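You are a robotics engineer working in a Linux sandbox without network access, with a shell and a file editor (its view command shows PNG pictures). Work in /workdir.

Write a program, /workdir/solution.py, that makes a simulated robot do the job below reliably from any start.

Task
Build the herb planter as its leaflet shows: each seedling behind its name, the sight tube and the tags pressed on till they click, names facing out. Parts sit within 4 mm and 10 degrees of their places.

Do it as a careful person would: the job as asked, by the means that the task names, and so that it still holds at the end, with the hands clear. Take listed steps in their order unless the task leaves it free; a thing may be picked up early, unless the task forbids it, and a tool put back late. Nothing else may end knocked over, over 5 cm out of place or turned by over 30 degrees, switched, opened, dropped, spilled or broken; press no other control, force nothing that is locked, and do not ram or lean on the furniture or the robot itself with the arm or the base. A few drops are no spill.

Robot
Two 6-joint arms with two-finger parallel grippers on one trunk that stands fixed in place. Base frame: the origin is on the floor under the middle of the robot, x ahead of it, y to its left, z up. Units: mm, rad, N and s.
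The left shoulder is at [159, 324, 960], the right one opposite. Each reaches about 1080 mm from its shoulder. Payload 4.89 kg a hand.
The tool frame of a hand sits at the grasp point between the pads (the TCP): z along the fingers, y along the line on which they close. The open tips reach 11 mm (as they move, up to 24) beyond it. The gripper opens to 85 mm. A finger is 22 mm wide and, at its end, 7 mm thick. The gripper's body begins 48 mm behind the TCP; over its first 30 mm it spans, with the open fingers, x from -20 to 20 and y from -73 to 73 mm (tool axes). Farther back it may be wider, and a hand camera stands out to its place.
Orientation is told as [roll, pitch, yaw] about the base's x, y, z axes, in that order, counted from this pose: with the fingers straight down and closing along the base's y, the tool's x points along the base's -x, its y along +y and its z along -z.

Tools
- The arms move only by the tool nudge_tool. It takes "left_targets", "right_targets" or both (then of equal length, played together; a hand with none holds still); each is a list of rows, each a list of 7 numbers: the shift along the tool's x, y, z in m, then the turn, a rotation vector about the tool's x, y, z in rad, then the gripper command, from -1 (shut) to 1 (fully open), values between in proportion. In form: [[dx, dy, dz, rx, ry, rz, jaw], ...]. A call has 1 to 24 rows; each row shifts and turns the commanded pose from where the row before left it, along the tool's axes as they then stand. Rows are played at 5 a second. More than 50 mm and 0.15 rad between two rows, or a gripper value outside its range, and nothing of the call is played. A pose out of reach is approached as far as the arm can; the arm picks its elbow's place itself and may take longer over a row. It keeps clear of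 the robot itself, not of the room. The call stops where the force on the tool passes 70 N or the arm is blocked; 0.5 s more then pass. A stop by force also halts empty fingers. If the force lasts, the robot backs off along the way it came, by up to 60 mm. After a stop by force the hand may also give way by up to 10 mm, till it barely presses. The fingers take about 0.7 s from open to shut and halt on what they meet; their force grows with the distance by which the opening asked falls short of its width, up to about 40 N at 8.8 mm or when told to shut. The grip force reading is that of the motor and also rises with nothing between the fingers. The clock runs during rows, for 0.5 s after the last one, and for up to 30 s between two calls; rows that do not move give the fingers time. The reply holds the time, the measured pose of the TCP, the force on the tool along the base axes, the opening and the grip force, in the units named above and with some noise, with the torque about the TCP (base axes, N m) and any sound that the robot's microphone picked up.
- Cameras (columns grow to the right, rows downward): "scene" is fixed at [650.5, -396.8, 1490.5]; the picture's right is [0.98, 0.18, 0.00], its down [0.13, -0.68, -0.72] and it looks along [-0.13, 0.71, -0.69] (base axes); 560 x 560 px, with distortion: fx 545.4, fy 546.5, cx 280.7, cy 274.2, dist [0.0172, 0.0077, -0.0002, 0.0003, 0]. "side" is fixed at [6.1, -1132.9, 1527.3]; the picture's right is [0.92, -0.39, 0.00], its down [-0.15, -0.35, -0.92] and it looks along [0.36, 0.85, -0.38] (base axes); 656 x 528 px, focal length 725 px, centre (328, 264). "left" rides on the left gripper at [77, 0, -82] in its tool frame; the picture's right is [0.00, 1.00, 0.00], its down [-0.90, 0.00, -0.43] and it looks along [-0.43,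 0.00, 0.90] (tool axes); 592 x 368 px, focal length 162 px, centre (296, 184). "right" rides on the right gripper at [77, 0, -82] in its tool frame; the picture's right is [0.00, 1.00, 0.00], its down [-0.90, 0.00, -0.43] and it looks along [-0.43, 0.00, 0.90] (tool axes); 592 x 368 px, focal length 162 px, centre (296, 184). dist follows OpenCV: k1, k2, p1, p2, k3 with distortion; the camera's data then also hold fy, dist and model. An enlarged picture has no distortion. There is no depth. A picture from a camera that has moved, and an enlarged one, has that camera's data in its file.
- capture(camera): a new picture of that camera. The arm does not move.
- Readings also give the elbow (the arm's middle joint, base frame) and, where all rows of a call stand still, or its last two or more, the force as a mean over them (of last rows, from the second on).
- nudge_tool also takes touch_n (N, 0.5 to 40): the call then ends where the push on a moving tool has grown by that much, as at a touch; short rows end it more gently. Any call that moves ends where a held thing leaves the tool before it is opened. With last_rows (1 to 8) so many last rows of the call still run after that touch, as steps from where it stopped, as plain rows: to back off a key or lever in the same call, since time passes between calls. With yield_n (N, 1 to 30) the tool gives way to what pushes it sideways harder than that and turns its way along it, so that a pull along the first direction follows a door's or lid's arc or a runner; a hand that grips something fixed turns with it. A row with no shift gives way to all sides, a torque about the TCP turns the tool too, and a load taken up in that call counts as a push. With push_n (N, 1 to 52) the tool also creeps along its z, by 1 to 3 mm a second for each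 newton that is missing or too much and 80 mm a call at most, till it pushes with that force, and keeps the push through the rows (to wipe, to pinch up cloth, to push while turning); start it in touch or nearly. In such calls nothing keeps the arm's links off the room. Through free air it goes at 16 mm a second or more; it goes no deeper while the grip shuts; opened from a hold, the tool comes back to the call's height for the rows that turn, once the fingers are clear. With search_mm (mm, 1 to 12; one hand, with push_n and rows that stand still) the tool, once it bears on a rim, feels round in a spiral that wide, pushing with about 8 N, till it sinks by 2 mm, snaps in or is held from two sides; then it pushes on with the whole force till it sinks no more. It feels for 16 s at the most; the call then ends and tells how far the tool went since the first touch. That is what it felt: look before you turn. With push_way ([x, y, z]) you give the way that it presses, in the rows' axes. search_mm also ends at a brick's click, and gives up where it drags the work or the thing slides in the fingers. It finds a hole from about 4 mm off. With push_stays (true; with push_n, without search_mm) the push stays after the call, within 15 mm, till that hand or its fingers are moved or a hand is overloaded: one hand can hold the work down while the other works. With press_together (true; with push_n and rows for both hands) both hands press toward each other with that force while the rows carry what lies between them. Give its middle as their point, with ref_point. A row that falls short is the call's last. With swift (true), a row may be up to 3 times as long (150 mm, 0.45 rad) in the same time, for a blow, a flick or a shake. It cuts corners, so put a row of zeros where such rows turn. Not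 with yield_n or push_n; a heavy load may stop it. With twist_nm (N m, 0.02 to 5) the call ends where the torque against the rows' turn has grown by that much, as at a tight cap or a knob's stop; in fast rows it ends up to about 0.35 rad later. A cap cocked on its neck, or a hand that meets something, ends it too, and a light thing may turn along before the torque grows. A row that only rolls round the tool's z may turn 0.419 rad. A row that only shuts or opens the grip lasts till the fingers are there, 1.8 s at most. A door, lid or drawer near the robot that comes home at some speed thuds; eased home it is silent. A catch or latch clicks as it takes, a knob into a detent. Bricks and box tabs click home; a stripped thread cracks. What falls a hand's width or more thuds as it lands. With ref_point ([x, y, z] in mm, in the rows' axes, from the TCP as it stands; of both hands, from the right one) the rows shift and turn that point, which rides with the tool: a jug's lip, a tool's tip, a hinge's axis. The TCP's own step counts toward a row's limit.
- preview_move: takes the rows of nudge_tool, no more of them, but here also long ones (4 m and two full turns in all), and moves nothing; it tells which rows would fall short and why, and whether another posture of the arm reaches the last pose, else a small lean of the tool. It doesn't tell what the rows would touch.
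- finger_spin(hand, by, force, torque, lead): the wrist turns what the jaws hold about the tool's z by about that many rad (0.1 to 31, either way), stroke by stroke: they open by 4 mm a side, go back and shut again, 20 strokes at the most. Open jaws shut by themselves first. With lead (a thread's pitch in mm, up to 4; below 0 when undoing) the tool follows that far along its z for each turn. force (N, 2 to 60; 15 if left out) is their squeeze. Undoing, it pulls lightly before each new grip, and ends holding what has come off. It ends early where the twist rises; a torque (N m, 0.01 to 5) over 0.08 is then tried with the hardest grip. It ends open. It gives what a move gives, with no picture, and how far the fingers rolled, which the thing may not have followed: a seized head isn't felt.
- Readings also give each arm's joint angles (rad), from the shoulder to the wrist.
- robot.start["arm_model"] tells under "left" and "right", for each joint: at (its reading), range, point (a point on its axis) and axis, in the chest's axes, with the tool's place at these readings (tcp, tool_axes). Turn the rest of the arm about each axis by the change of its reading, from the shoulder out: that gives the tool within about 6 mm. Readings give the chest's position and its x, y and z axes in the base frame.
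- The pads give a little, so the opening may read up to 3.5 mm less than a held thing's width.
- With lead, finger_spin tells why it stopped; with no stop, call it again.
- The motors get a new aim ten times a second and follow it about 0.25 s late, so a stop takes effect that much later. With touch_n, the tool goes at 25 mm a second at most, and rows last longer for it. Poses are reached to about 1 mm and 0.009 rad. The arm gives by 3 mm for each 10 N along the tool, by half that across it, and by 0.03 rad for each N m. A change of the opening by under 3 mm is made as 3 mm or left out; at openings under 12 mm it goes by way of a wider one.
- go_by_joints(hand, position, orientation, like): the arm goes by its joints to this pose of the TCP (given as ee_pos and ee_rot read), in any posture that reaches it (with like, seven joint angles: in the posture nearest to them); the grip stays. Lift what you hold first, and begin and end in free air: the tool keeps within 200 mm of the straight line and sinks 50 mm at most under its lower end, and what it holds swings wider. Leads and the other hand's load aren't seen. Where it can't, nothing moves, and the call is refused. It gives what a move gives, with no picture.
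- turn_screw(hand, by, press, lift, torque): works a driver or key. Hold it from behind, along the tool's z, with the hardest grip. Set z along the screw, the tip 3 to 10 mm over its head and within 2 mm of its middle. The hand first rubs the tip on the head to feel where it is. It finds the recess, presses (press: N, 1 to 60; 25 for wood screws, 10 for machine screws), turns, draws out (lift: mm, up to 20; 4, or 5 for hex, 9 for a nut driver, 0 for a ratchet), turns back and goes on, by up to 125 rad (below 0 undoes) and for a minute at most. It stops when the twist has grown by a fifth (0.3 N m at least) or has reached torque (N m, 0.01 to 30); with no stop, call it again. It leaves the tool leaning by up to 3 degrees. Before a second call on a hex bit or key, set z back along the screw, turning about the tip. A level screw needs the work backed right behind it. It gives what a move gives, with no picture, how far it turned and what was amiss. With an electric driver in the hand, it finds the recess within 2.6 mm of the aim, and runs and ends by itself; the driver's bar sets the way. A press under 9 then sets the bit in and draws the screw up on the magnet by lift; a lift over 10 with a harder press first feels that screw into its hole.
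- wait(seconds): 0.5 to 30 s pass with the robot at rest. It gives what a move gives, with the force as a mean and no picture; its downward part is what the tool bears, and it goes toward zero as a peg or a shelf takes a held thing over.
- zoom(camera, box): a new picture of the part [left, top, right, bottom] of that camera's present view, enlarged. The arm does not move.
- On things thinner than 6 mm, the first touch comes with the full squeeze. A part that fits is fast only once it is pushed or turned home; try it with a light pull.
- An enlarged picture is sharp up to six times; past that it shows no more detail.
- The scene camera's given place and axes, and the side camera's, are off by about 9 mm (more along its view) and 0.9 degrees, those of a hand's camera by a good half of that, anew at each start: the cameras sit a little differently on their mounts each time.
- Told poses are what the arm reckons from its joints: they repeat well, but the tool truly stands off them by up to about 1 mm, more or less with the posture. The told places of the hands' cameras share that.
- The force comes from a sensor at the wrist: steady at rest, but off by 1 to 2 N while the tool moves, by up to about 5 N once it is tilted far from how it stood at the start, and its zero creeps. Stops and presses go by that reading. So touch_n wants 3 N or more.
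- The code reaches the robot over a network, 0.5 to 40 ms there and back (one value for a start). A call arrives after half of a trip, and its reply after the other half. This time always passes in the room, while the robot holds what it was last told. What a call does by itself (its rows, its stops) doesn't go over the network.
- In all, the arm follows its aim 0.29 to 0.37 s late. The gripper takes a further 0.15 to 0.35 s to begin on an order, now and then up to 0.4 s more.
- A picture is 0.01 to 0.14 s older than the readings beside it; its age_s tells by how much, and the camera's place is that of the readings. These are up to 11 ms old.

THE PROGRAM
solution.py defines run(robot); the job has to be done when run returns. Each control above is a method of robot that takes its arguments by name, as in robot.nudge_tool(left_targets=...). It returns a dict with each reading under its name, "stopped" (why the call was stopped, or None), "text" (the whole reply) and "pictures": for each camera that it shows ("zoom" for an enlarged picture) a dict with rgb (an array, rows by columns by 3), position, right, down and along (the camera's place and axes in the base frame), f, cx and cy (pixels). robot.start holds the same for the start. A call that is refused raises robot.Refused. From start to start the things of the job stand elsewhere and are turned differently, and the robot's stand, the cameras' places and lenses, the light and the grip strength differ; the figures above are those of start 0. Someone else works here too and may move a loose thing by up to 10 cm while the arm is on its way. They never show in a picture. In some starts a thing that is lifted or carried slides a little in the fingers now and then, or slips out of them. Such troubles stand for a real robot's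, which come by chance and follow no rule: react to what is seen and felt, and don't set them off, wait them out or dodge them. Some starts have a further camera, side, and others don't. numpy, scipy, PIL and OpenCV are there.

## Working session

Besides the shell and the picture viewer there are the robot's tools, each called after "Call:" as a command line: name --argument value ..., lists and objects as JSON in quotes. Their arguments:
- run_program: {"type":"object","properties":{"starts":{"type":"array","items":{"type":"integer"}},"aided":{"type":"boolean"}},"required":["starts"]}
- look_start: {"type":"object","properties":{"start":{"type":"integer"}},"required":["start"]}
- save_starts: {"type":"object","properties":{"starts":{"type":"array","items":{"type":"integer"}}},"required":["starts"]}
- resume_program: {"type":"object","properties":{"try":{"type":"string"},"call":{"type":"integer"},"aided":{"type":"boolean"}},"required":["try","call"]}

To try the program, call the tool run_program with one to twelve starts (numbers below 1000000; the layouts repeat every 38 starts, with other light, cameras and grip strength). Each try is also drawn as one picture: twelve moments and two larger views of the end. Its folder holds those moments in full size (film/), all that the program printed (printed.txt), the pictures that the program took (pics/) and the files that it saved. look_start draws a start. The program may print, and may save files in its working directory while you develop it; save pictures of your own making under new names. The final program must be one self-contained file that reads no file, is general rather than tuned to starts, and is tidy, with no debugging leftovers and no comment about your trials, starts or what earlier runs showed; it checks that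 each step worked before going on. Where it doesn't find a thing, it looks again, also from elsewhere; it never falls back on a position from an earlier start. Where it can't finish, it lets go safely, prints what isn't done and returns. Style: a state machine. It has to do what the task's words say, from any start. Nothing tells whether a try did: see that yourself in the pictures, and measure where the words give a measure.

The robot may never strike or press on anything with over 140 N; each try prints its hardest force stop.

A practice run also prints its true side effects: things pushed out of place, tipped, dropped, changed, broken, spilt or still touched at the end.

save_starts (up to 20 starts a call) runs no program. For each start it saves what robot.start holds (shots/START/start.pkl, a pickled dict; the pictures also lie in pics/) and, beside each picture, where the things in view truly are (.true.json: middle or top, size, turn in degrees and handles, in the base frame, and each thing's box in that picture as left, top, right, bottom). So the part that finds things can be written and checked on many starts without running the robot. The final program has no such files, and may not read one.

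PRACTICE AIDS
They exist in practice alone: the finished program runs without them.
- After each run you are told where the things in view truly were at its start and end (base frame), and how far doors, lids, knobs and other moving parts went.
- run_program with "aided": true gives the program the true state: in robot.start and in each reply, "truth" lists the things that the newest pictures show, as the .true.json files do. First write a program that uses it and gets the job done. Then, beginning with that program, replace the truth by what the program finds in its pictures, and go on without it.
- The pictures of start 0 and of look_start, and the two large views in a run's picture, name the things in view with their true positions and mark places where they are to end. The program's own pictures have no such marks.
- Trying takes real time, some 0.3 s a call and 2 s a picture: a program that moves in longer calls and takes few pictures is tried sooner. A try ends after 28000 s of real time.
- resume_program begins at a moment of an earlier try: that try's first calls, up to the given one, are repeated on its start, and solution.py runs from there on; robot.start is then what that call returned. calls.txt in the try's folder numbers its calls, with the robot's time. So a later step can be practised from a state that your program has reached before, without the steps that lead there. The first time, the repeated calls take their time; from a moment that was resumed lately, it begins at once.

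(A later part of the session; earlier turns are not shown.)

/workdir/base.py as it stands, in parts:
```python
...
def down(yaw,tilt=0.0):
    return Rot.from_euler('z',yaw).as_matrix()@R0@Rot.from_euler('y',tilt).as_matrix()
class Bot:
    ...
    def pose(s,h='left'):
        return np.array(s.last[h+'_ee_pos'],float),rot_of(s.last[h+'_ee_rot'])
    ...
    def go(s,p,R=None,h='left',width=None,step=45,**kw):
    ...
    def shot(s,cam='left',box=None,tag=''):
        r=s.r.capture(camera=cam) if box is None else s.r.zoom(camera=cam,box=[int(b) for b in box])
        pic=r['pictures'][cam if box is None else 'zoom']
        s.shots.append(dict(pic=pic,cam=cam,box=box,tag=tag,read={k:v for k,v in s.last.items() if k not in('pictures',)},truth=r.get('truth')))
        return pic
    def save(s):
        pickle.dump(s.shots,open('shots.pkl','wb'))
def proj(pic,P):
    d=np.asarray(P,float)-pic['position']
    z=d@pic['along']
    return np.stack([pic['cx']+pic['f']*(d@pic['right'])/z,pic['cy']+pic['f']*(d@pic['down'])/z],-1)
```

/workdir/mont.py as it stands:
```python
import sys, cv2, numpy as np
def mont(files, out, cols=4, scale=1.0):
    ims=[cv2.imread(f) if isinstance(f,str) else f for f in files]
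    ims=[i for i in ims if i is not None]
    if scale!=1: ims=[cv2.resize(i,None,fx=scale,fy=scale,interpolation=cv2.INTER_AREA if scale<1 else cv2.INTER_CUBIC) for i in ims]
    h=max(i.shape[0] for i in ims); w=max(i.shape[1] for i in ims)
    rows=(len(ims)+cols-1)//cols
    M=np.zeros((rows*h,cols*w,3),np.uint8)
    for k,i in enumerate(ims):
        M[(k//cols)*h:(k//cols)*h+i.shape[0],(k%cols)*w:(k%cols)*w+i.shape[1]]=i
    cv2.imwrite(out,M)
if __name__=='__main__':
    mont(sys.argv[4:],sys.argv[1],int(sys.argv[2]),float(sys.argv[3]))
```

View /workdir/v/a.png

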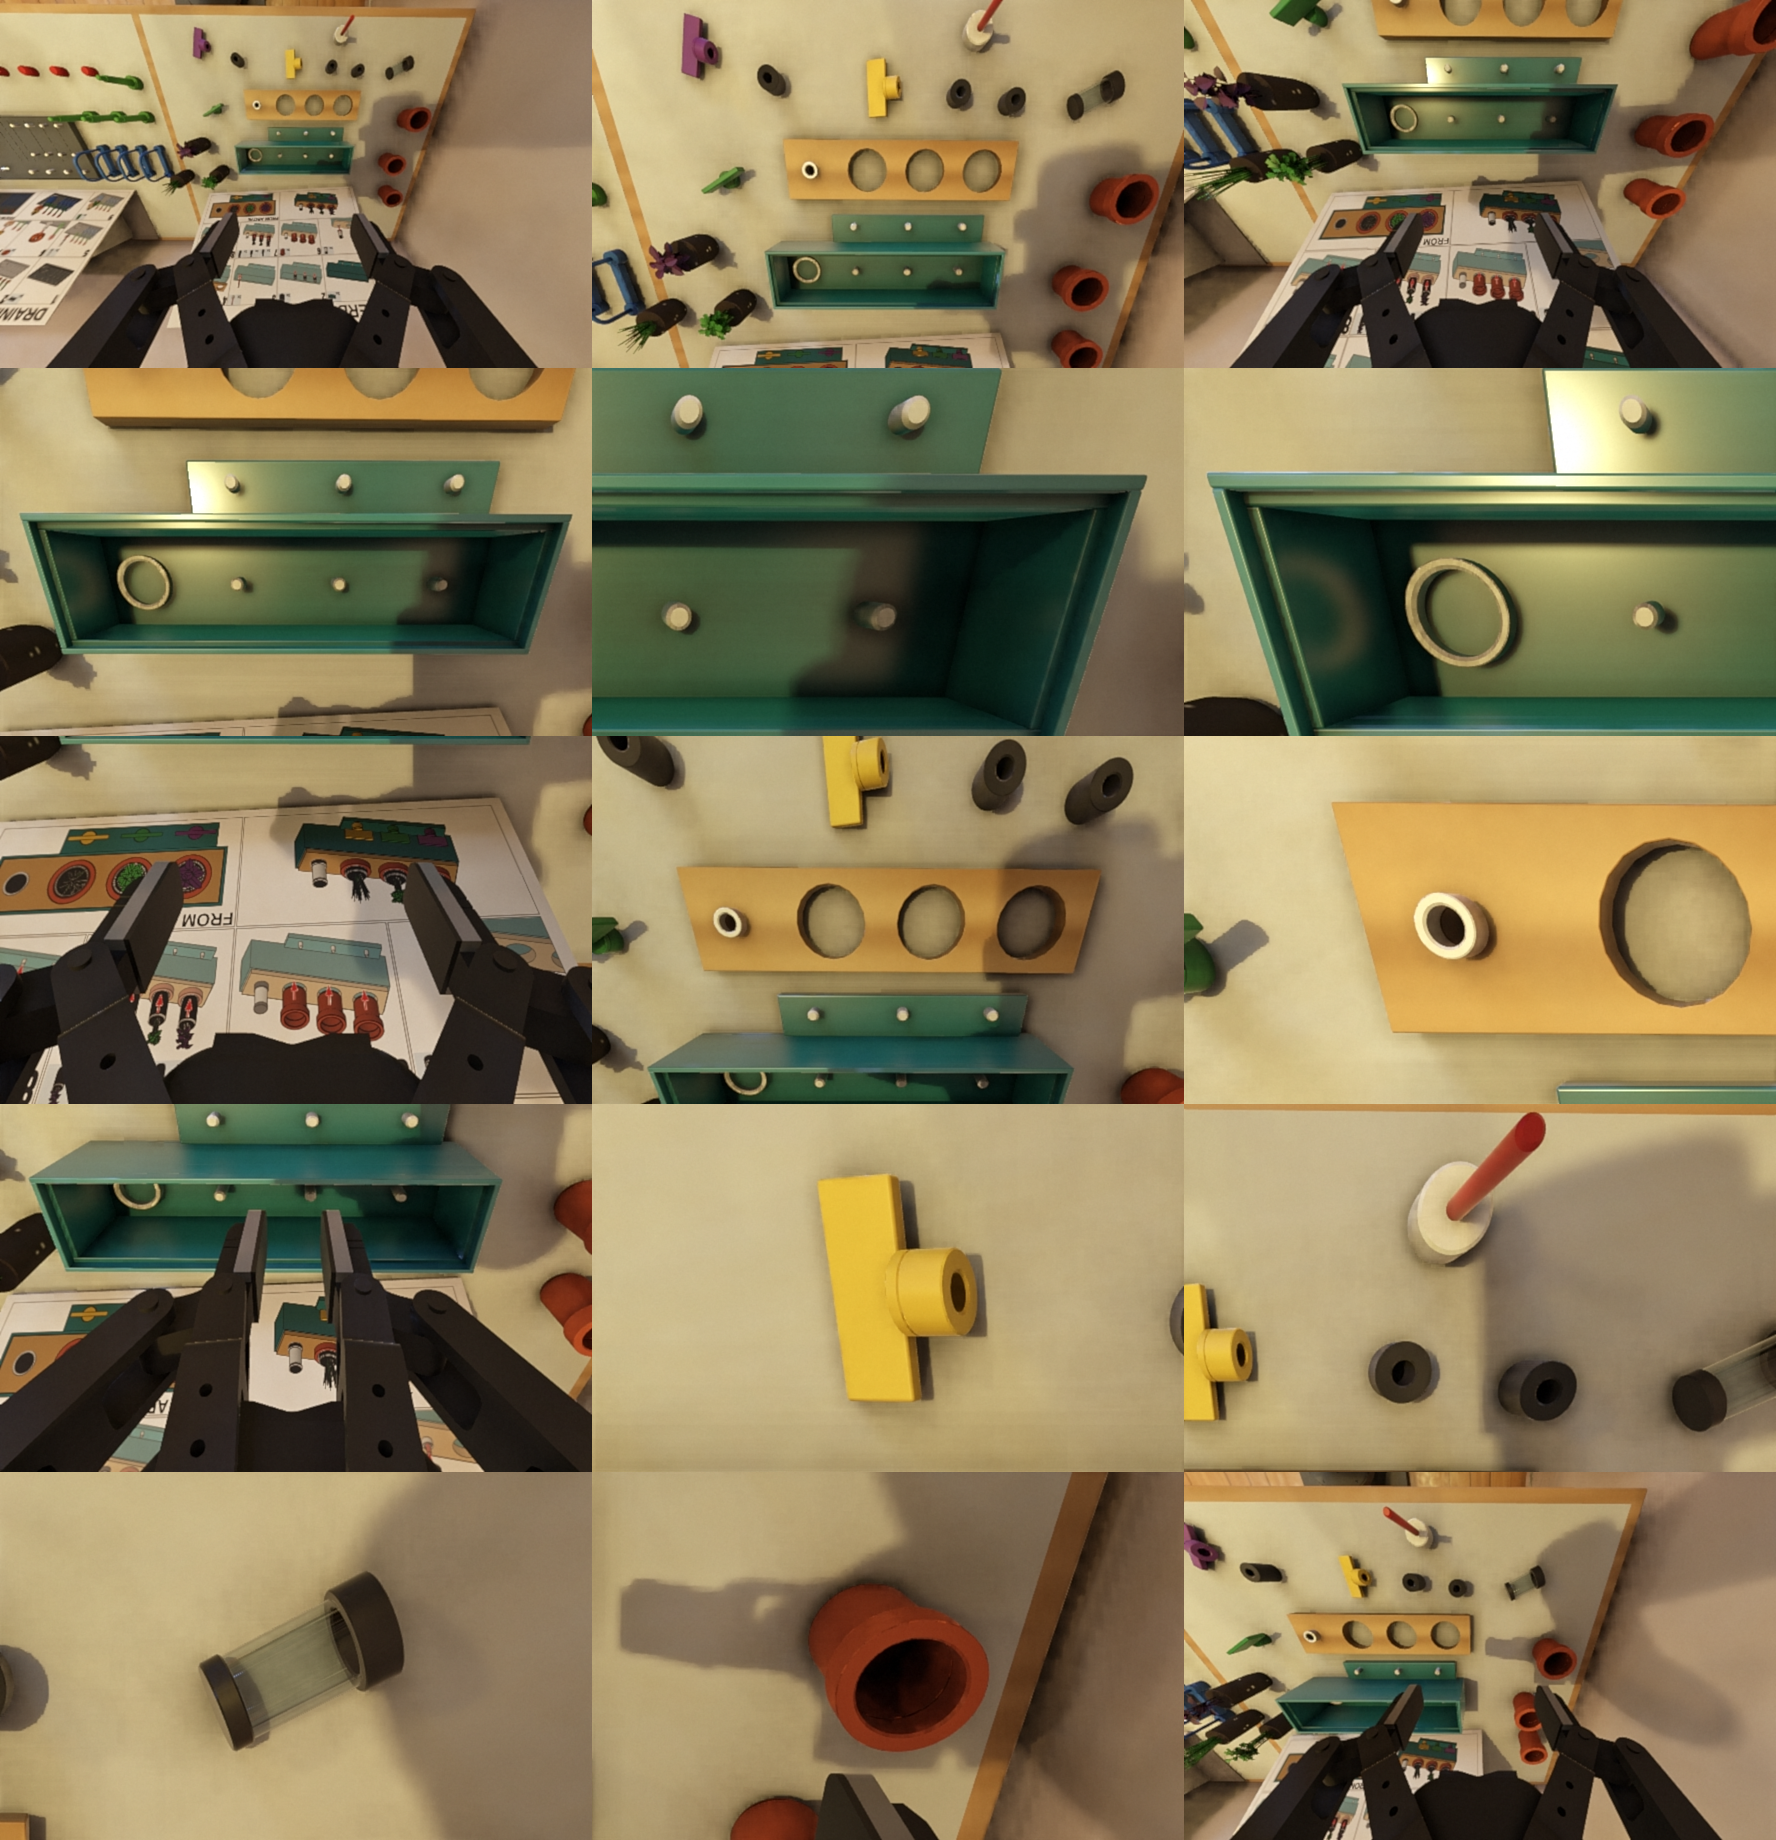

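View /workdir/v/b.png

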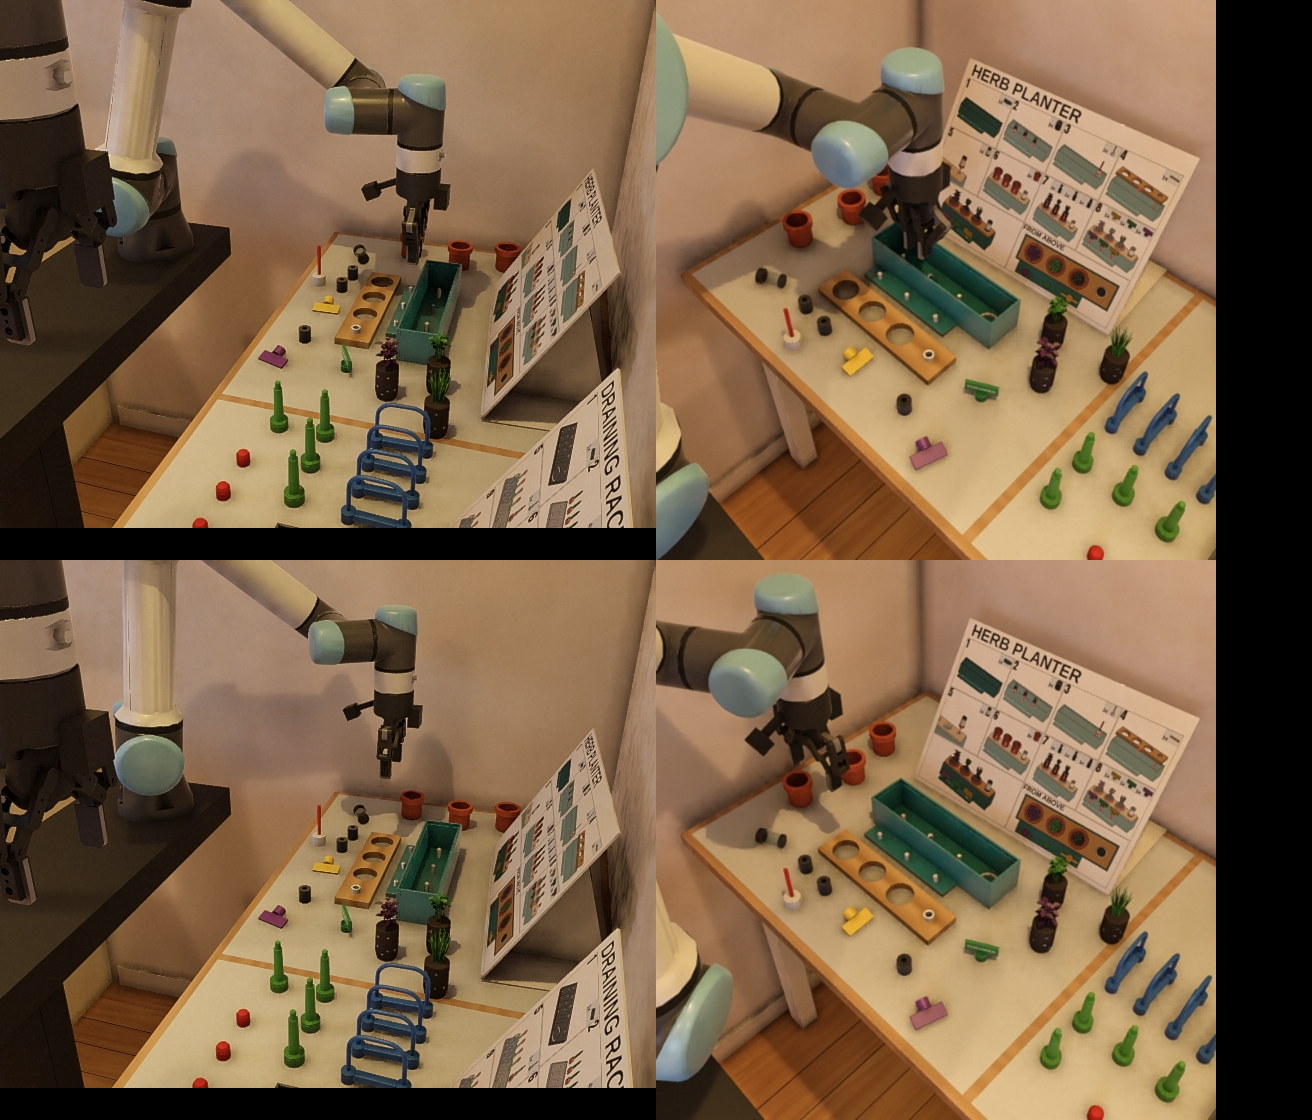

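```bash
cd /workdir; cat >> base.py <<'E'
def campic(p,R):
    return dict(position=p+R@[77,0,-82],right=R@[0,1,0],down=R@[-0.9024,0,-0.431],along=R@[-0.431,0,0.9024],f=161.6,cx=296,cy=184)
def zoomat(b,P,k,tag='',cam='left'):
    if cam in('left','right'):
        pic=campic(*b.pose(cam));W,H=592,368
    else:
        pic=b.r.start['pictures'][cam];H,W=pic['rgb'].shape[:2]
    u,v=proj(pic,P); w,h=W/2/k,H/2/k
    u=np.clip(u,w,W-w);v=np.clip(v,h,H-h)
    return b.shot(cam,box=[u-w,v-h,u+w,v+h],tag=tag)
def look(b,P,dist,yaw,ang,off=0.0):
    """camera at dist from P, its line of sight ang from straight down, heading yaw; P lies off from the tool axis"""
    R=down(yaw,-(ang-off))
    d=np.array([np.sin(ang)*np.cos(yaw),np.sin(ang)*np.sin(yaw),-np.cos(ang)])
    p=np.array(P)-dist*d-R@[77,0,-82]
    b.go(p,R); b.last=b.r.wait(seconds=0.5)
    return p
E
cat base.py > solution.py; cat >> solution.py <<'E'
def run(robot):
    b=Bot(robot)
    b.go([350,-500,1150],h='right')
    P=np.array([520,300,1020.])
    side=robot.start['pictures']['side']
    d=P+[0,0,60]-side['position'];d/=np.linalg.norm(d)
    x=np.cross([0,0,1],d);x/=np.linalg.norm(x)
    R=np.stack([x,d,np.cross(x,d)],1)
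    if R[2,2]>0: R=np.stack([-x,d,-np.cross(x,d)],1)
    print(R, down(0,0.3))
    b.go(P,R);zoomat(b,P-R[:,2]*70,4,'grip_xz','side')
    R2=R@Rot.from_euler('z',np.pi/2).as_matrix()
    for w in (85,60,36,0):
        b.go(P,R2,width=w);b.go(P,R2);b.go(P,R2);zoomat(b,P-R[:,2]*50,5,'grip_yz','side')
    b.go(P,down(0),width=85)
    D=[519,395,750]
    for yaw in (0,1.5,0.7,-0.7,-1.5):
        look(b,D,260,yaw,0); zoomat(b,D,1.7,'cal')
    T=[619,378,780]
    look(b,T,240,0,0); zoomat(b,T,2,'cal')
    look(b,T,240,0,0.8,0.3); zoomat(b,T,2,'cal')
    look(b,T,280,1.3,0.7,0.3); zoomat(b,T,2,'cal')
    for P,dist,yaw,ang,k,tag in [([530,195,757],180,0.4,0.9,6,'tag'),([530,195,757],180,1.8,0.9,6,'tag'),([530,195,757],180,0,0,6,'tag'),
        ([609,146,791],220,0,0.9,3.5,'seed'),([696,81,791],220,-0.5,0.9,3.5,'seed'),([682,183,791],220,0.8,0.9,3.5,'seed'),([650,146,791],260,0,0,3.5,'seed'),
        ([394,469,783],220,1.5,0.9,4,'float'),([446,454,753],180,1.5,0.9,5,'wick'),([447,598,753],180,1.5,0.7,5,'tube'),([651,626,765],200,1.5,0.9,5,'pot'),([651,626,765],220,1.5,0.25,5,'pot')]:
        p,R=b.pose(); b.go([p[0],p[1],max(p[2],950)])
        look(b,P,dist,yaw,ang,min(ang,0.45)); zoomat(b,P,k,tag)
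    p,R=b.pose(); b.go([p[0],p[1],980])
    b.go([600,600,980],down(1.57,-1.0),width=0)
    b.go([600,780,980],touch_n=4,step=10)
    print(b.last['text'][:300])
    b.go([600,560,980])
    b.save()
E
python3 - <<'E'
exec(open('/workdir/base.py').read())
print(down(0,0.3)[:,2])
E
```

```text
[-0.29552021  0.         -0.95533649]
```

Call:
run_program --starts '[4]'

```text
start 4: the program ran to its end; ended at 114 s after 96 calls; force stops 0; side effects: none; picture: runs/006_start4/film.png
truly, at the start (base frame, mm): planter trough middle [619.0, 378.0, 772.0], turned -90.0 degrees; planter deck middle [519.0, 395.0, 751.0], turned -90.0 degrees; felt wick middle [452.0, 511.0, 753.0], turned -114.0 degrees; herb pot middle [747.0, 646.0, 765.0], turned 32.0 degrees; basil seedling middle [609.0, 146.0, 791.0], turned -82.0 degrees; felt wick middle [446.0, 454.0, 753.0], turned 79.0 degrees; herb pot middle [546.0, 648.0, 765.0], turned 31.0 degrees; coriander seedling middle [682.0, 183.0, 791.0], turned -81.0 degrees; felt wick middle [436.0, 260.0, 753.0], turned -17.0 degrees; herb pot middle [651.0, 626.0, 765.0], turned -120.0 degrees; chive seedling middle [696.0, 81.0, 791.0], turned -90.0 degrees; water float middle [394.0, 469.0, 783.0], turned 99.0 degrees; purple name tag middle [409.0, 187.0, 748.0], turned -18.0 degrees; green name tag middle [530.0, 195.0, 757.0], turned -61.0 degrees; yellow name tag middle [441.0, 375.0, 748.0], turned 2.0 degrees; sight tube middle [447.0, 598.0, 753.0], turned -63.0 degrees
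truly, at the end (base frame, mm): planter trough middle [619.0, 378.0, 772.0], turned -90.0 degrees; planter deck middle [519.0, 395.0, 751.0], turned -90.0 degrees; felt wick middle [452.0, 511.0, 753.0], turned -114.0 degrees; herb pot middle [747.0, 646.0, 765.0], turned 32.0 degrees; basil seedling middle [609.0, 146.0, 791.0], turned -82.0 degrees; felt wick middle [446.0, 454.0, 753.0], turned 79.0 degrees; herb pot middle [546.0, 648.0, 765.0], turned 31.0 degrees; coriander seedling middle [682.0, 183.0, 791.0], turned -81.0 degrees; felt wick middle [436.0, 260.0, 753.0], turned -17.0 degrees; herb pot middle [651.0, 626.0, 765.0], turned -120.0 degrees; chive seedling middle [696.0, 81.0, 791.0], turned -90.0 degrees; water float middle [394.0, 469.0, 783.0], turned 99.0 degrees; purple name tag middle [409.0, 187.0, 748.0], turned -18.0 degrees; green name tag middle [530.0, 195.0, 757.0], turned -61.0 degrees; yellow name tag middle [441.0, 375.0, 748.0], turned 2.0 degrees; sight tube middle [447.0, 598.0, 753.0], turned -63.0 degrees
[[-0.96662152 -0.2442086   0.07749188]
 [-0.25620857  0.92134814 -0.29236071]
 [ 0.         -0.30245623 -0.95316327]] [[-0.95533649  0.         -0.29552021]
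 [ 0.          1.          0.        ]
 [ 0.29552021  0.         -0.95533649]]
STOP stopped in row 4 (left hand): the arm was blocked (forearm on something outside); the commanded pose is now the measured one
STOP stopped in row 14 (left hand): the force on the tool changed by as much as was asked; the commanded pose now lies on the row's line, as far along as the tool got
time: 112.8
left_ee_pos: [600.6, 724.2, 980.4]
left_ee_rot: [0.002, -0.999, 1.573]
left_contact_force: [-2.6, -3.4, -3.5]
left_torque: [0.7, -0.22, -0.31]
left_opening: 0.0
left_grasp_force: 30.4
left_joint angles: [-0.429, 0.443, 0.0, 1.948, 2.962, 2.442, 0.871]
left_elbow: [228.0, 490.1, 1344.1]
r
```

```bash
cd /workdir; d=$(ls -d runs/* | tail -1); echo $d; python3 - <<E
import pickle,cv2
from mont import mont
S=pickle.load(open('$d/shots.pkl','rb'))
mont([s['pic']['rgb'][...,::-1] for s in S[:5]],'v/a.png',3)
mont([s['pic']['rgb'][...,::-1] for s in S[5:]],'v/b.png',3)
E
```

```text
runs/006_start4
```

View /workdir/v/a.png

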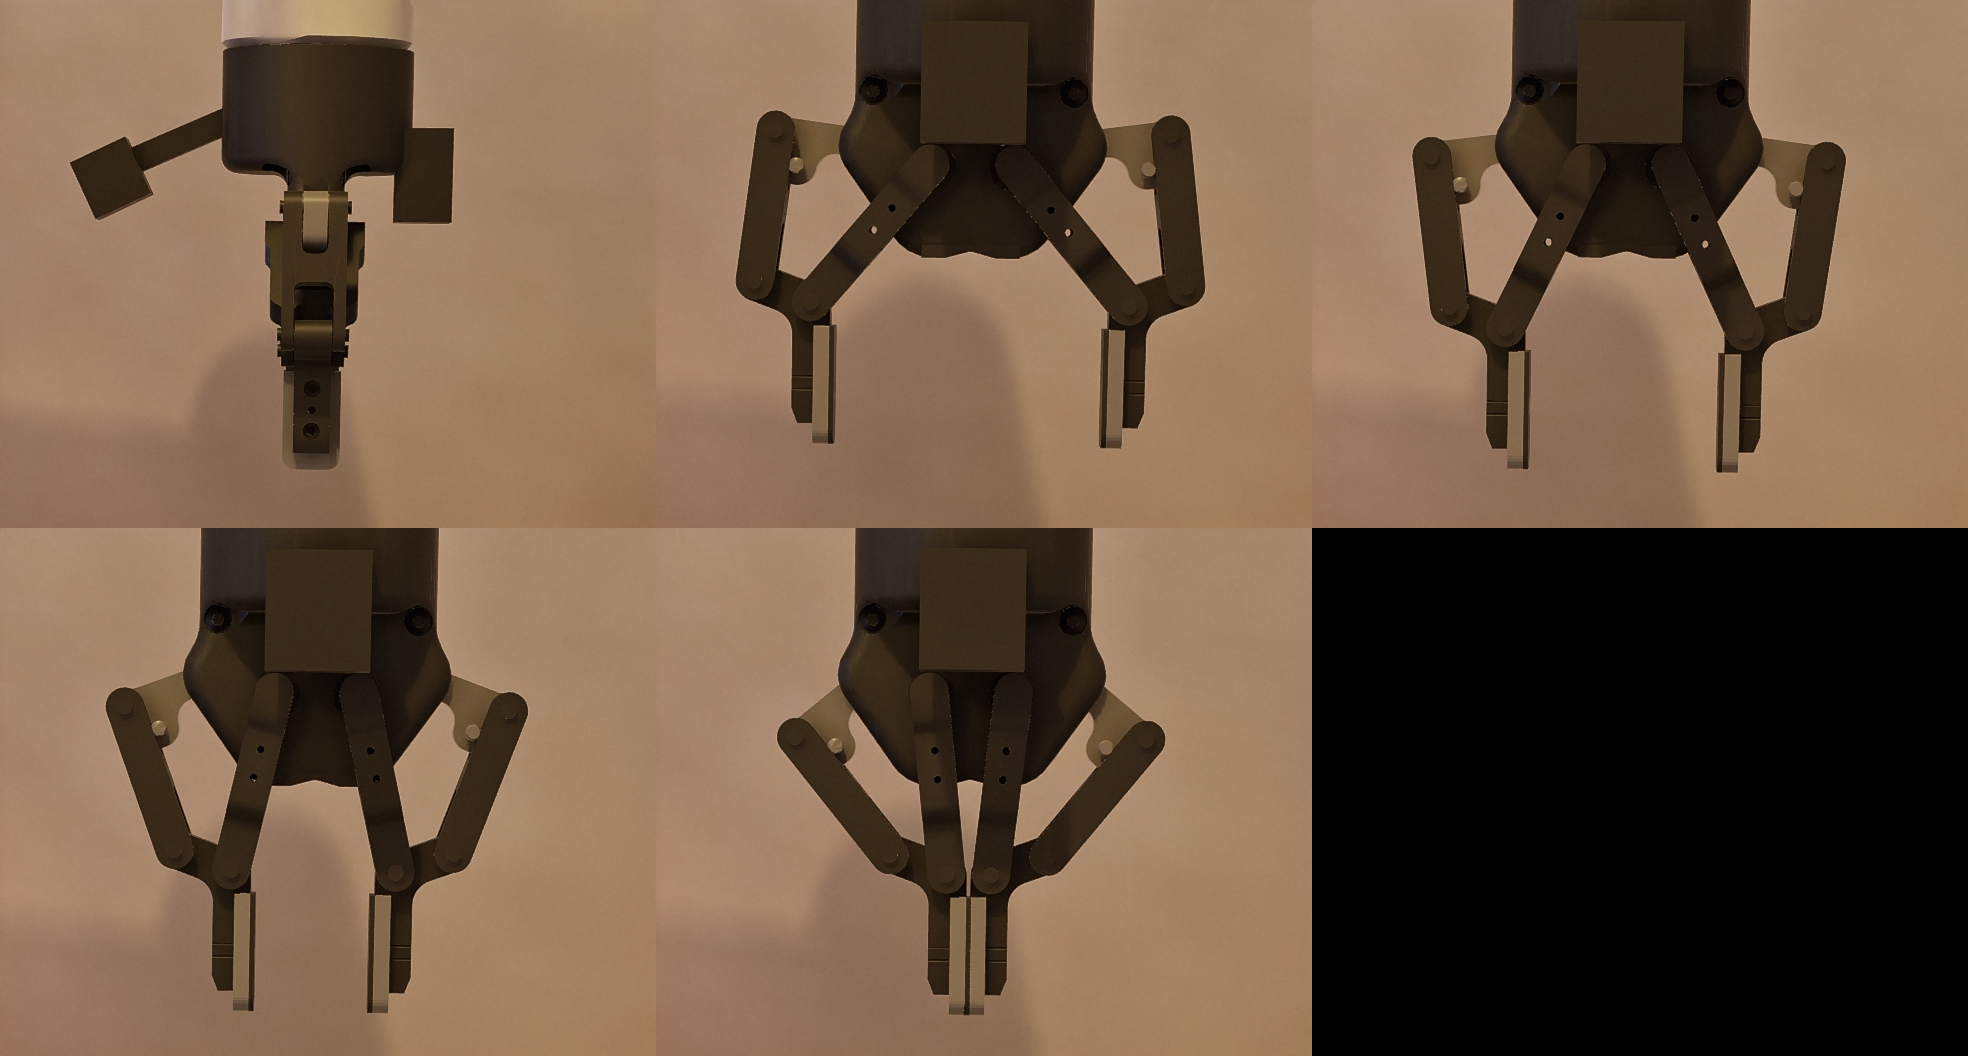

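View /workdir/v/b.png

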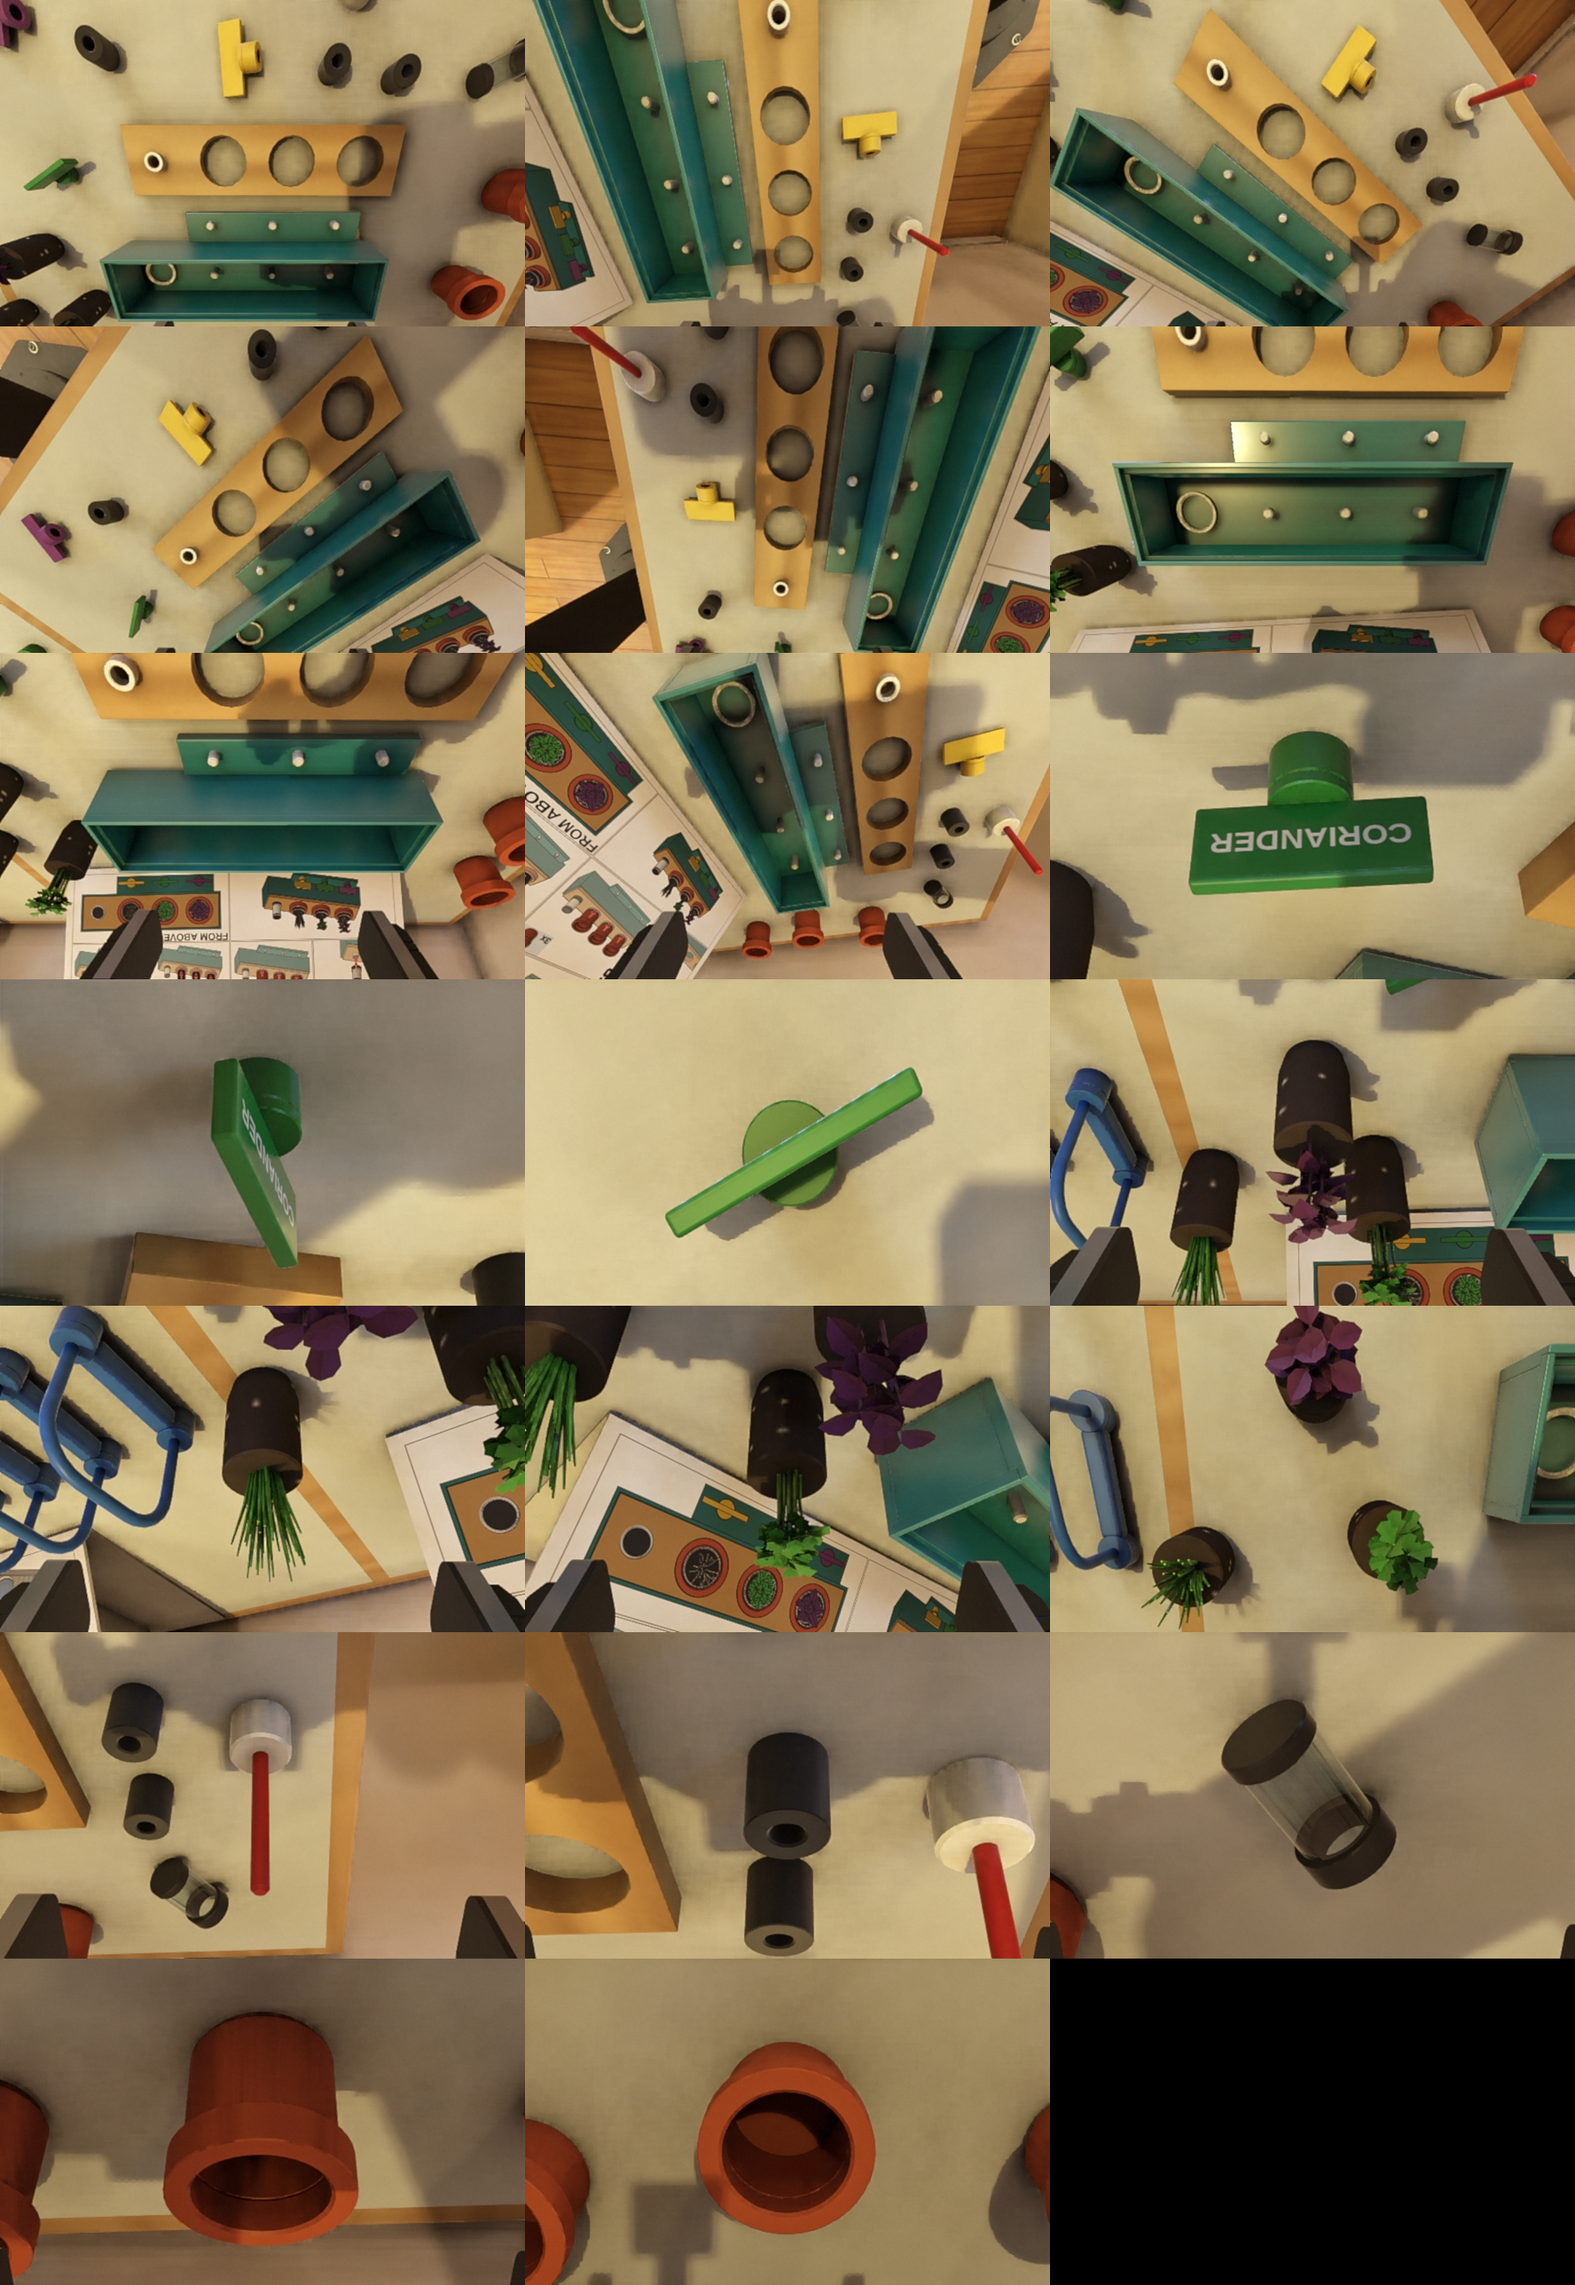

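```bash
cd /workdir; cat > dims.py <<'E'
import pickle,cv2,numpy as np
from scipy.spatial.transform import Rotation as Rot
from scipy.optimize import least_squares
from scipy.ndimage import map_coordinates
from mont import mont
S=pickle.load(open('runs/006_start4/shots.pkl','rb'))[5:]
S5=pickle.load(open('runs/005_start4/shots.pkl','rb'))
S+= [s for s in S5 if s['tag'] in('trough','deck','tag','wick','tube','pot')]
A=np.linspace(0,2*np.pi,64,endpoint=False)
def ring(r,z,x=0,y=0): return np.stack([x+r*np.cos(A),y+r*np.sin(A),z+0*A],1)
def cyl(r0,z0,r1,z1,x=0,y=0): return np.vstack([ring(r0,z0,x,y),ring(r1,z1,x,y)])
def box(x0,x1,y0,y1,z0,z1): return np.array([[x,y,z] for x in(x0,x1) for y in(y0,y1) for z in(z0,z1)],float)
def rect(x0,x1,y0,y1,z): return np.array([[x0,y0,z],[x1,y0,z],[x1,y1,z],[x0,y1,z]],float)
D=dict(tL=135,tW=35,tH=64,tw=3,sx0=-125,sx1=55,sy=68,sz=6,p1=-97,p2=-35,p3=27,pr=3,pz=20,qy=-52,qz=18,qr=3,rx=97,ro=19,ri=15,rz=12,
 dL=131,dW=31,dH=14,h1=-97,h2=-35,h3=27,hr=22,bx=97,bo=8,bi=5,bz=23,
 wr=11,wh=25.5,wi=4.5,po=26,ph=51,pl=40,pb=21,pb2=21,pi=18.5,fr=13,fh=20,rr=3.5,rh=86,
 sr=17,sh=54,sb=14,sc=6,gr=9.5,gh=16,gL=25,gT=2.5,gH=34,g0=16,ub=13.5,uh=11,uc=12.5,u0=41,uH=46)
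def shapes(d):
    g=type('o',(),d)
    return dict(
    trough=([box(-g.tL,g.tL,-g.tW,g.tW,0,g.tH),box(g.sx0,g.sx1,-g.sy,-g.tW,0,g.sz)],
       [rect(-g.tL+g.tw,g.tL-g.tw,-g.tW+g.tw,g.tW-g.tw,g.tH)]+[ring(g.qr,g.qz,x,g.qy) for x in(g.p1,g.p2,g.p3)],
       [ring(g.pr,g.pz,x) for x in(g.p1,g.p2,g.p3)]+[ring(g.ro,g.rz,g.rx),ring(g.ri,g.rz,g.rx)]),
    deck=([box(-g.dL,g.dL,-g.dW,g.dW,0,g.dH)],[ring(g.hr,g.dH,x) for x in(g.h1,g.h2,g.h3)]+[ring(g.bo,g.bz,g.bx),ring(g.bi,g.bz,g.bx)],[]),
    wick=([cyl(g.wr,0,g.wr,g.wh)],[ring(g.wi,g.wh)],[]),
    pot=([cyl(g.pb,0,g.pb2,g.pl),cyl(g.po,g.pl,g.po,g.ph)],[ring(g.pi,g.ph)],[]),
    flt=([cyl(g.fr,0,g.fr,g.fh),cyl(g.rr,g.fh,g.rr,g.rh)],[],[]),
    seed=([np.vstack([ring(g.sb,0),cyl(g.sr,g.sc,g.sr,g.sh)])],[],[]),
    tag=([cyl(g.gr,0,g.gr,g.gh),box(-g.gL,g.gL,-g.gT,g.gT,g.g0,g.gH)],[],[]),
    tube=([cyl(g.ub,0,g.ub,g.uh),cyl(g.uc,g.u0,g.uc,g.uH)],[],[]))
r=np.radians
O=[['trough',[635.5,378,740,r(-90),0]],['deck',[519,395,740,r(-90),0]],['wick',[452,511,740,0,0]],['wick',[446,454,740,0,0]],['wick',[436,260,740,0,0]],
 ['pot',[747,646,740,0,0]],['pot',[546,648,740,0,0]],['pot',[651,626,740,0,0]],['flt',[394,469,740,0,0]],
 ['seed',[609,146,740,0,0]],['seed',[682,183,740,0,0]],['seed',[696,81,740,0,0]],['tag',[530,195,740,r(-61),0]],
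 ['tag',[441-.5,375+16,753.5,r(2),r(109)]],['tube',[447+20.5,598+10.4,753.5,r(-63),r(92)]]]
def TR(p): return Rot.from_euler('xz',[p[4],p[3]]).as_matrix(),np.array(p[:3])
def cam(s,he):
    p=s['pic'];R=np.stack([p['right'],p['down'],p['along']],1);u,_,vt=np.linalg.svd(R);R=u@vt
    return R@Rot.from_rotvec(he[3:]/100).as_matrix(),p['position']+R@he[:3]
def proj(s,C,P):
    q=(P-C[1])@C[0];p=s['pic'];return np.stack([p['cx']+p['f']*q[:,0]/q[:,2],p['cy']+p['f']*q[:,1]/q[:,2]],1)-0.5,q[:,2]
for s in S: s['img']=cv2.GaussianBlur(s['pic']['rgb'].astype(np.float32),(0,0),0.7)
def measure(he,O,d,rng):
    sh=shapes(d);M=[]
    for vi,s in enumerate(S):
        C=cam(s,he);H,W=s['img'].shape[:2]
        hulls=[]
        for oi,(k,p) in enumerate(O):
            R,t=TR(p)
            for pi,V in enumerate(sh[k][0]):
                uv,z=proj(s,C,V@R.T+t)
                if z.min()<20: continue
                hulls.append((oi,pi,cv2.convexHull(uv.astype(np.float32)),np.linalg.norm(V.mean(0)@R.T+t-C[1])))
        for oi,(k,p) in enumerate(O):
            R,t=TR(p)
            for kind in range(3):
              for pi,V in enumerate(sh[k][kind]):
                uv,z=proj(s,C,V@R.T+t)
                if z.min()<20: continue
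                if kind==2 and abs(((C[1]-t)@R)[1])>45: continue
                idx=cv2.convexHull(uv.astype(np.float32),returnPoints=False)[:,0]
                j=np.roll(idx,-1);L=np.linalg.norm(uv[j]-uv[idx],axis=1);cs=np.r_[0,np.cumsum(L)]
                a=np.arange(0,cs[-1],4 if cs[-1]<400 else 8);e=np.searchsorted(cs,a,'right')-1;tt=(a-cs[e])/L[e]
                i0,i1=idx[e],j[e];P=V[i0]*(1-tt[:,None])+V[i1]*tt[:,None]
                q,z=proj(s,C,P@R.T+t);tn=(uv[i1]-uv[i0])/L[e][:,None];n=np.stack([tn[:,1],-tn[:,0]],1)
                ok=(q[:,0]>8)&(q[:,0]<W-8)&(q[:,1]>8)&(q[:,1]<H-8)
                me=np.linalg.norm(V.mean(0)@R.T+t-C[1])
                for (o2,p2,h,dist) in hulls:
                    if (o2==oi and kind==0 and p2!=pi) or (o2!=oi and dist<me):
                        ok&=np.array([cv2.pointPolygonTest(h,(float(x),float(y)),True)<-2 for x,y in q]) if ok.any() else False
                if ok.sum()<3: continue
                q,n,z,i0,i1,tt=q[ok],n[ok],z[ok],i0[ok],i1[ok],tt[ok]
                sc=s['pic']['f']/z.mean();w=max(1.5,rng*sc);ts=np.arange(-w-1,w+1.01,0.25)
                X=q[:,None]+n[:,None]*ts[None,:,None]
                pr=np.stack([map_coordinates(s['img'][...,c],[X[...,1],X[...,0]],order=1,mode='nearest') for c in range(3)],-1)
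                g=np.linalg.norm(pr[:,8:]-pr[:,:-8],axis=2);b=g.argmax(1);gm=g.max(1)
                good=(gm>12)&(b>0)&(b<g.shape[1]-1)
                m=q+n*ts[4:-4][b][:,None]
                if good.sum()>2: M.append((vi,oi,kind,pi,i0[good],i1[good],tt[good],m[good],n[good]))
    return M
def solve(he,O,d,M,freed):
    keys=freed;om=[[0,1]+([3] if k in('trough','deck','tag','tube') else [])+([2,4] if p[4] else []) for k,p in O]
    def un(x):
        he=x[:6];i=6;OO=[]
        for (k,p),m in zip(O,om):
            p=np.array(p,float);p[m]=x[i:i+len(m)];i+=len(m);OO.append([k,p])
        dd=dict(d);dd.update(zip(keys,x[i:]));return he,OO,dd
    x0=np.r_[he,np.concatenate([np.array(p,float)[m] for (k,p),m in zip(O,om)]),[d[k] for k in keys]]
    def res(x):
        he,OO,dd=un(x);sh=shapes(dd);Cs=[cam(s,he) for s in S];T=[TR(p) for k,p in OO];out=[]
        for vi,oi,kind,pi,i0,i1,tt,m,n in M:
            V=sh[OO[oi][0]][kind][pi];P=V[i0]*(1-tt[:,None])+V[i1]*tt[:,None]
            q,z=proj(S[vi],Cs[vi],P@T[oi][0].T+T[oi][1]);out.append(((q-m)*n).sum(1)*z/S[vi]['pic']['f'])
        return np.concatenate(out+[(x-x0)*0.05])
    x=x0.copy()
    for it in range(3):
        r0=res(x)
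        if it==0: J=np.stack([(res(x+1e-4*e)-r0)/1e-4 for e in np.eye(len(x))],1)
        w=1/(1+(r0/max(0.25,2*np.median(abs(r0))))**2)
        x-=np.linalg.solve((J*w[:,None]).T@J,(J*w[:,None]).T@r0)
    print('med',np.median(abs(res(x))),len(r0))
    return un(x)
he=np.zeros(6);d=dict(D)
for rng,fr in [(7,0),(5,0),(3,0),(3,1),(2.5,1),(2,1),(1.5,1),(1.2,1),(1,1),(0.8,1),(0.7,1)]:
    M=measure(he,O,d,rng);he,O,d=solve(he,O,d,M,list(D) if fr else [])
print(he.round(2));print({k:round(float(v),2) for k,v in d.items()})
for k,p in O: print(k,p[:3].round(1),np.degrees(p[3:]).round(1))
pickle.dump((he,O,d),open('dims.pkl','wb'))
sh=shapes(d);ims=[]
for vi,s in enumerate(S):
    im=np.ascontiguousarray(s['pic']['rgb'][...,::-1]);C=cam(s,he)
    for k,p in O:
        R,t=TR(p)
        for kind in range(3):
            for V in sh[k][kind]:
                uv,z=proj(s,C,V@R.T+t)
                if z.min()>20 and abs(uv).max()<5000: cv2.polylines(im,[(cv2.convexHull(uv.astype(np.float32))*16).astype(np.int32)],True,(255,0,255),1,cv2.LINE_AA,4)
    ims.append(im)
mont([ims[i] for i in(5,6,8,11,15,16,17,18,21,22,24,25)],'v/a.png',3)
E
time python3 dims.py
```

```text
med 0.9456610811756131 10517
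med 0.7072717454265077 10871
med 0.5164787348031863 10192
med 0.24165319133146704 10179
med 0.2222820460754364 10312
med 0.2034823730950029 10299
med 0.19381152362216722 10141
med 0.20468828527976599 10027
med 0.19616961888207718 9944
med 0.1872504492290191 9799
med 0.18265913720763743 9712
[-0.04  0.13 -5.63 -0.3   0.42 -0.46]
{'tL': 134.45, 'tW': 34.6, 'tH': 63.5, 'tw': 3.13, 'sx0': -122.12, 'sx1': 51.07, 'sy': 67.73, 'sz': 8.2, 'p1': -93.1, 'p2': -32.34, 'p3': 28.8, 'pr': 1.86, 'pz': 29.87, 'qy': -53.0, 'qz': 21.56, 'qr': 1.19, 'rx': 99.08, 'ro': 15.82, 'ri': 14.52, 'rz': 14.22, 'dL': 130.78, 'dW': 30.79, 'dH': 13.23, 'h1': -94.07, 'h2': -28.08, 'h3': 31.41, 'hr': 22.36, 'bx': 102.08, 'bo': 5.27, 'bi': 5.27, 'bz': 22.23, 'wr': 10.81, 'wh': 24.73, 'wi': 4.37, 'po': 25.91, 'ph': 49.6, 'pl': 39.18, 'pb': 20.41, 'pb2': 23.05, 'pi': 18.64, 'fr': 13.0, 'fh': 20.31, 'rr': 3.29, 'rh': 84.34, 'sr': 17.74, 'sh': 54.81, 'sb': 15.43, 'sc': 11.2, 'gr': 9.42, 'gh': 14.06, 'gL': 24.26, 'gT': 2.36, 'gH': 33.73, 'g0': 16.45, 'ub': 15.85, 'uh': 9.27, 'uc': 14.57, 'u0': 35.54, 'uH': 42.61}
trough [635.5 377.7 740. ] [-89.7   0. ]
deck [519.1 394.8 740. ] [-90.   0.]
wick [452.3 511.1 740. ] [0. 0.]
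wick [446.1 454.2 740. ] [0. 0.]
wick [436.2 259.3 740. ] [0. 0.]
pot [746.9 646.9 740. ] [0. 0.]
pot [546.  648.1 740. ] [0. 0.]
pot [651.7 626.  740. ] [0. 0.]
flt [394.6 468.4 740. ] [0. 0.]
seed [609.1 145.9 740. ] [0. 0.]
seed [681.9 182.6 740. ] [0. 0.]
seed [696.4  81.4 740. ] [0. 0.]
tag [530.2 194.7 740. ] [-61.2   0. ]
tag [440.3 391.5 753.7] [  1.8 107.1]
tube [465.3 599.6 771.4] [-58.3 103.8]
real	0m12.829s
user	0m14.125s
sys	0m0.232s
```

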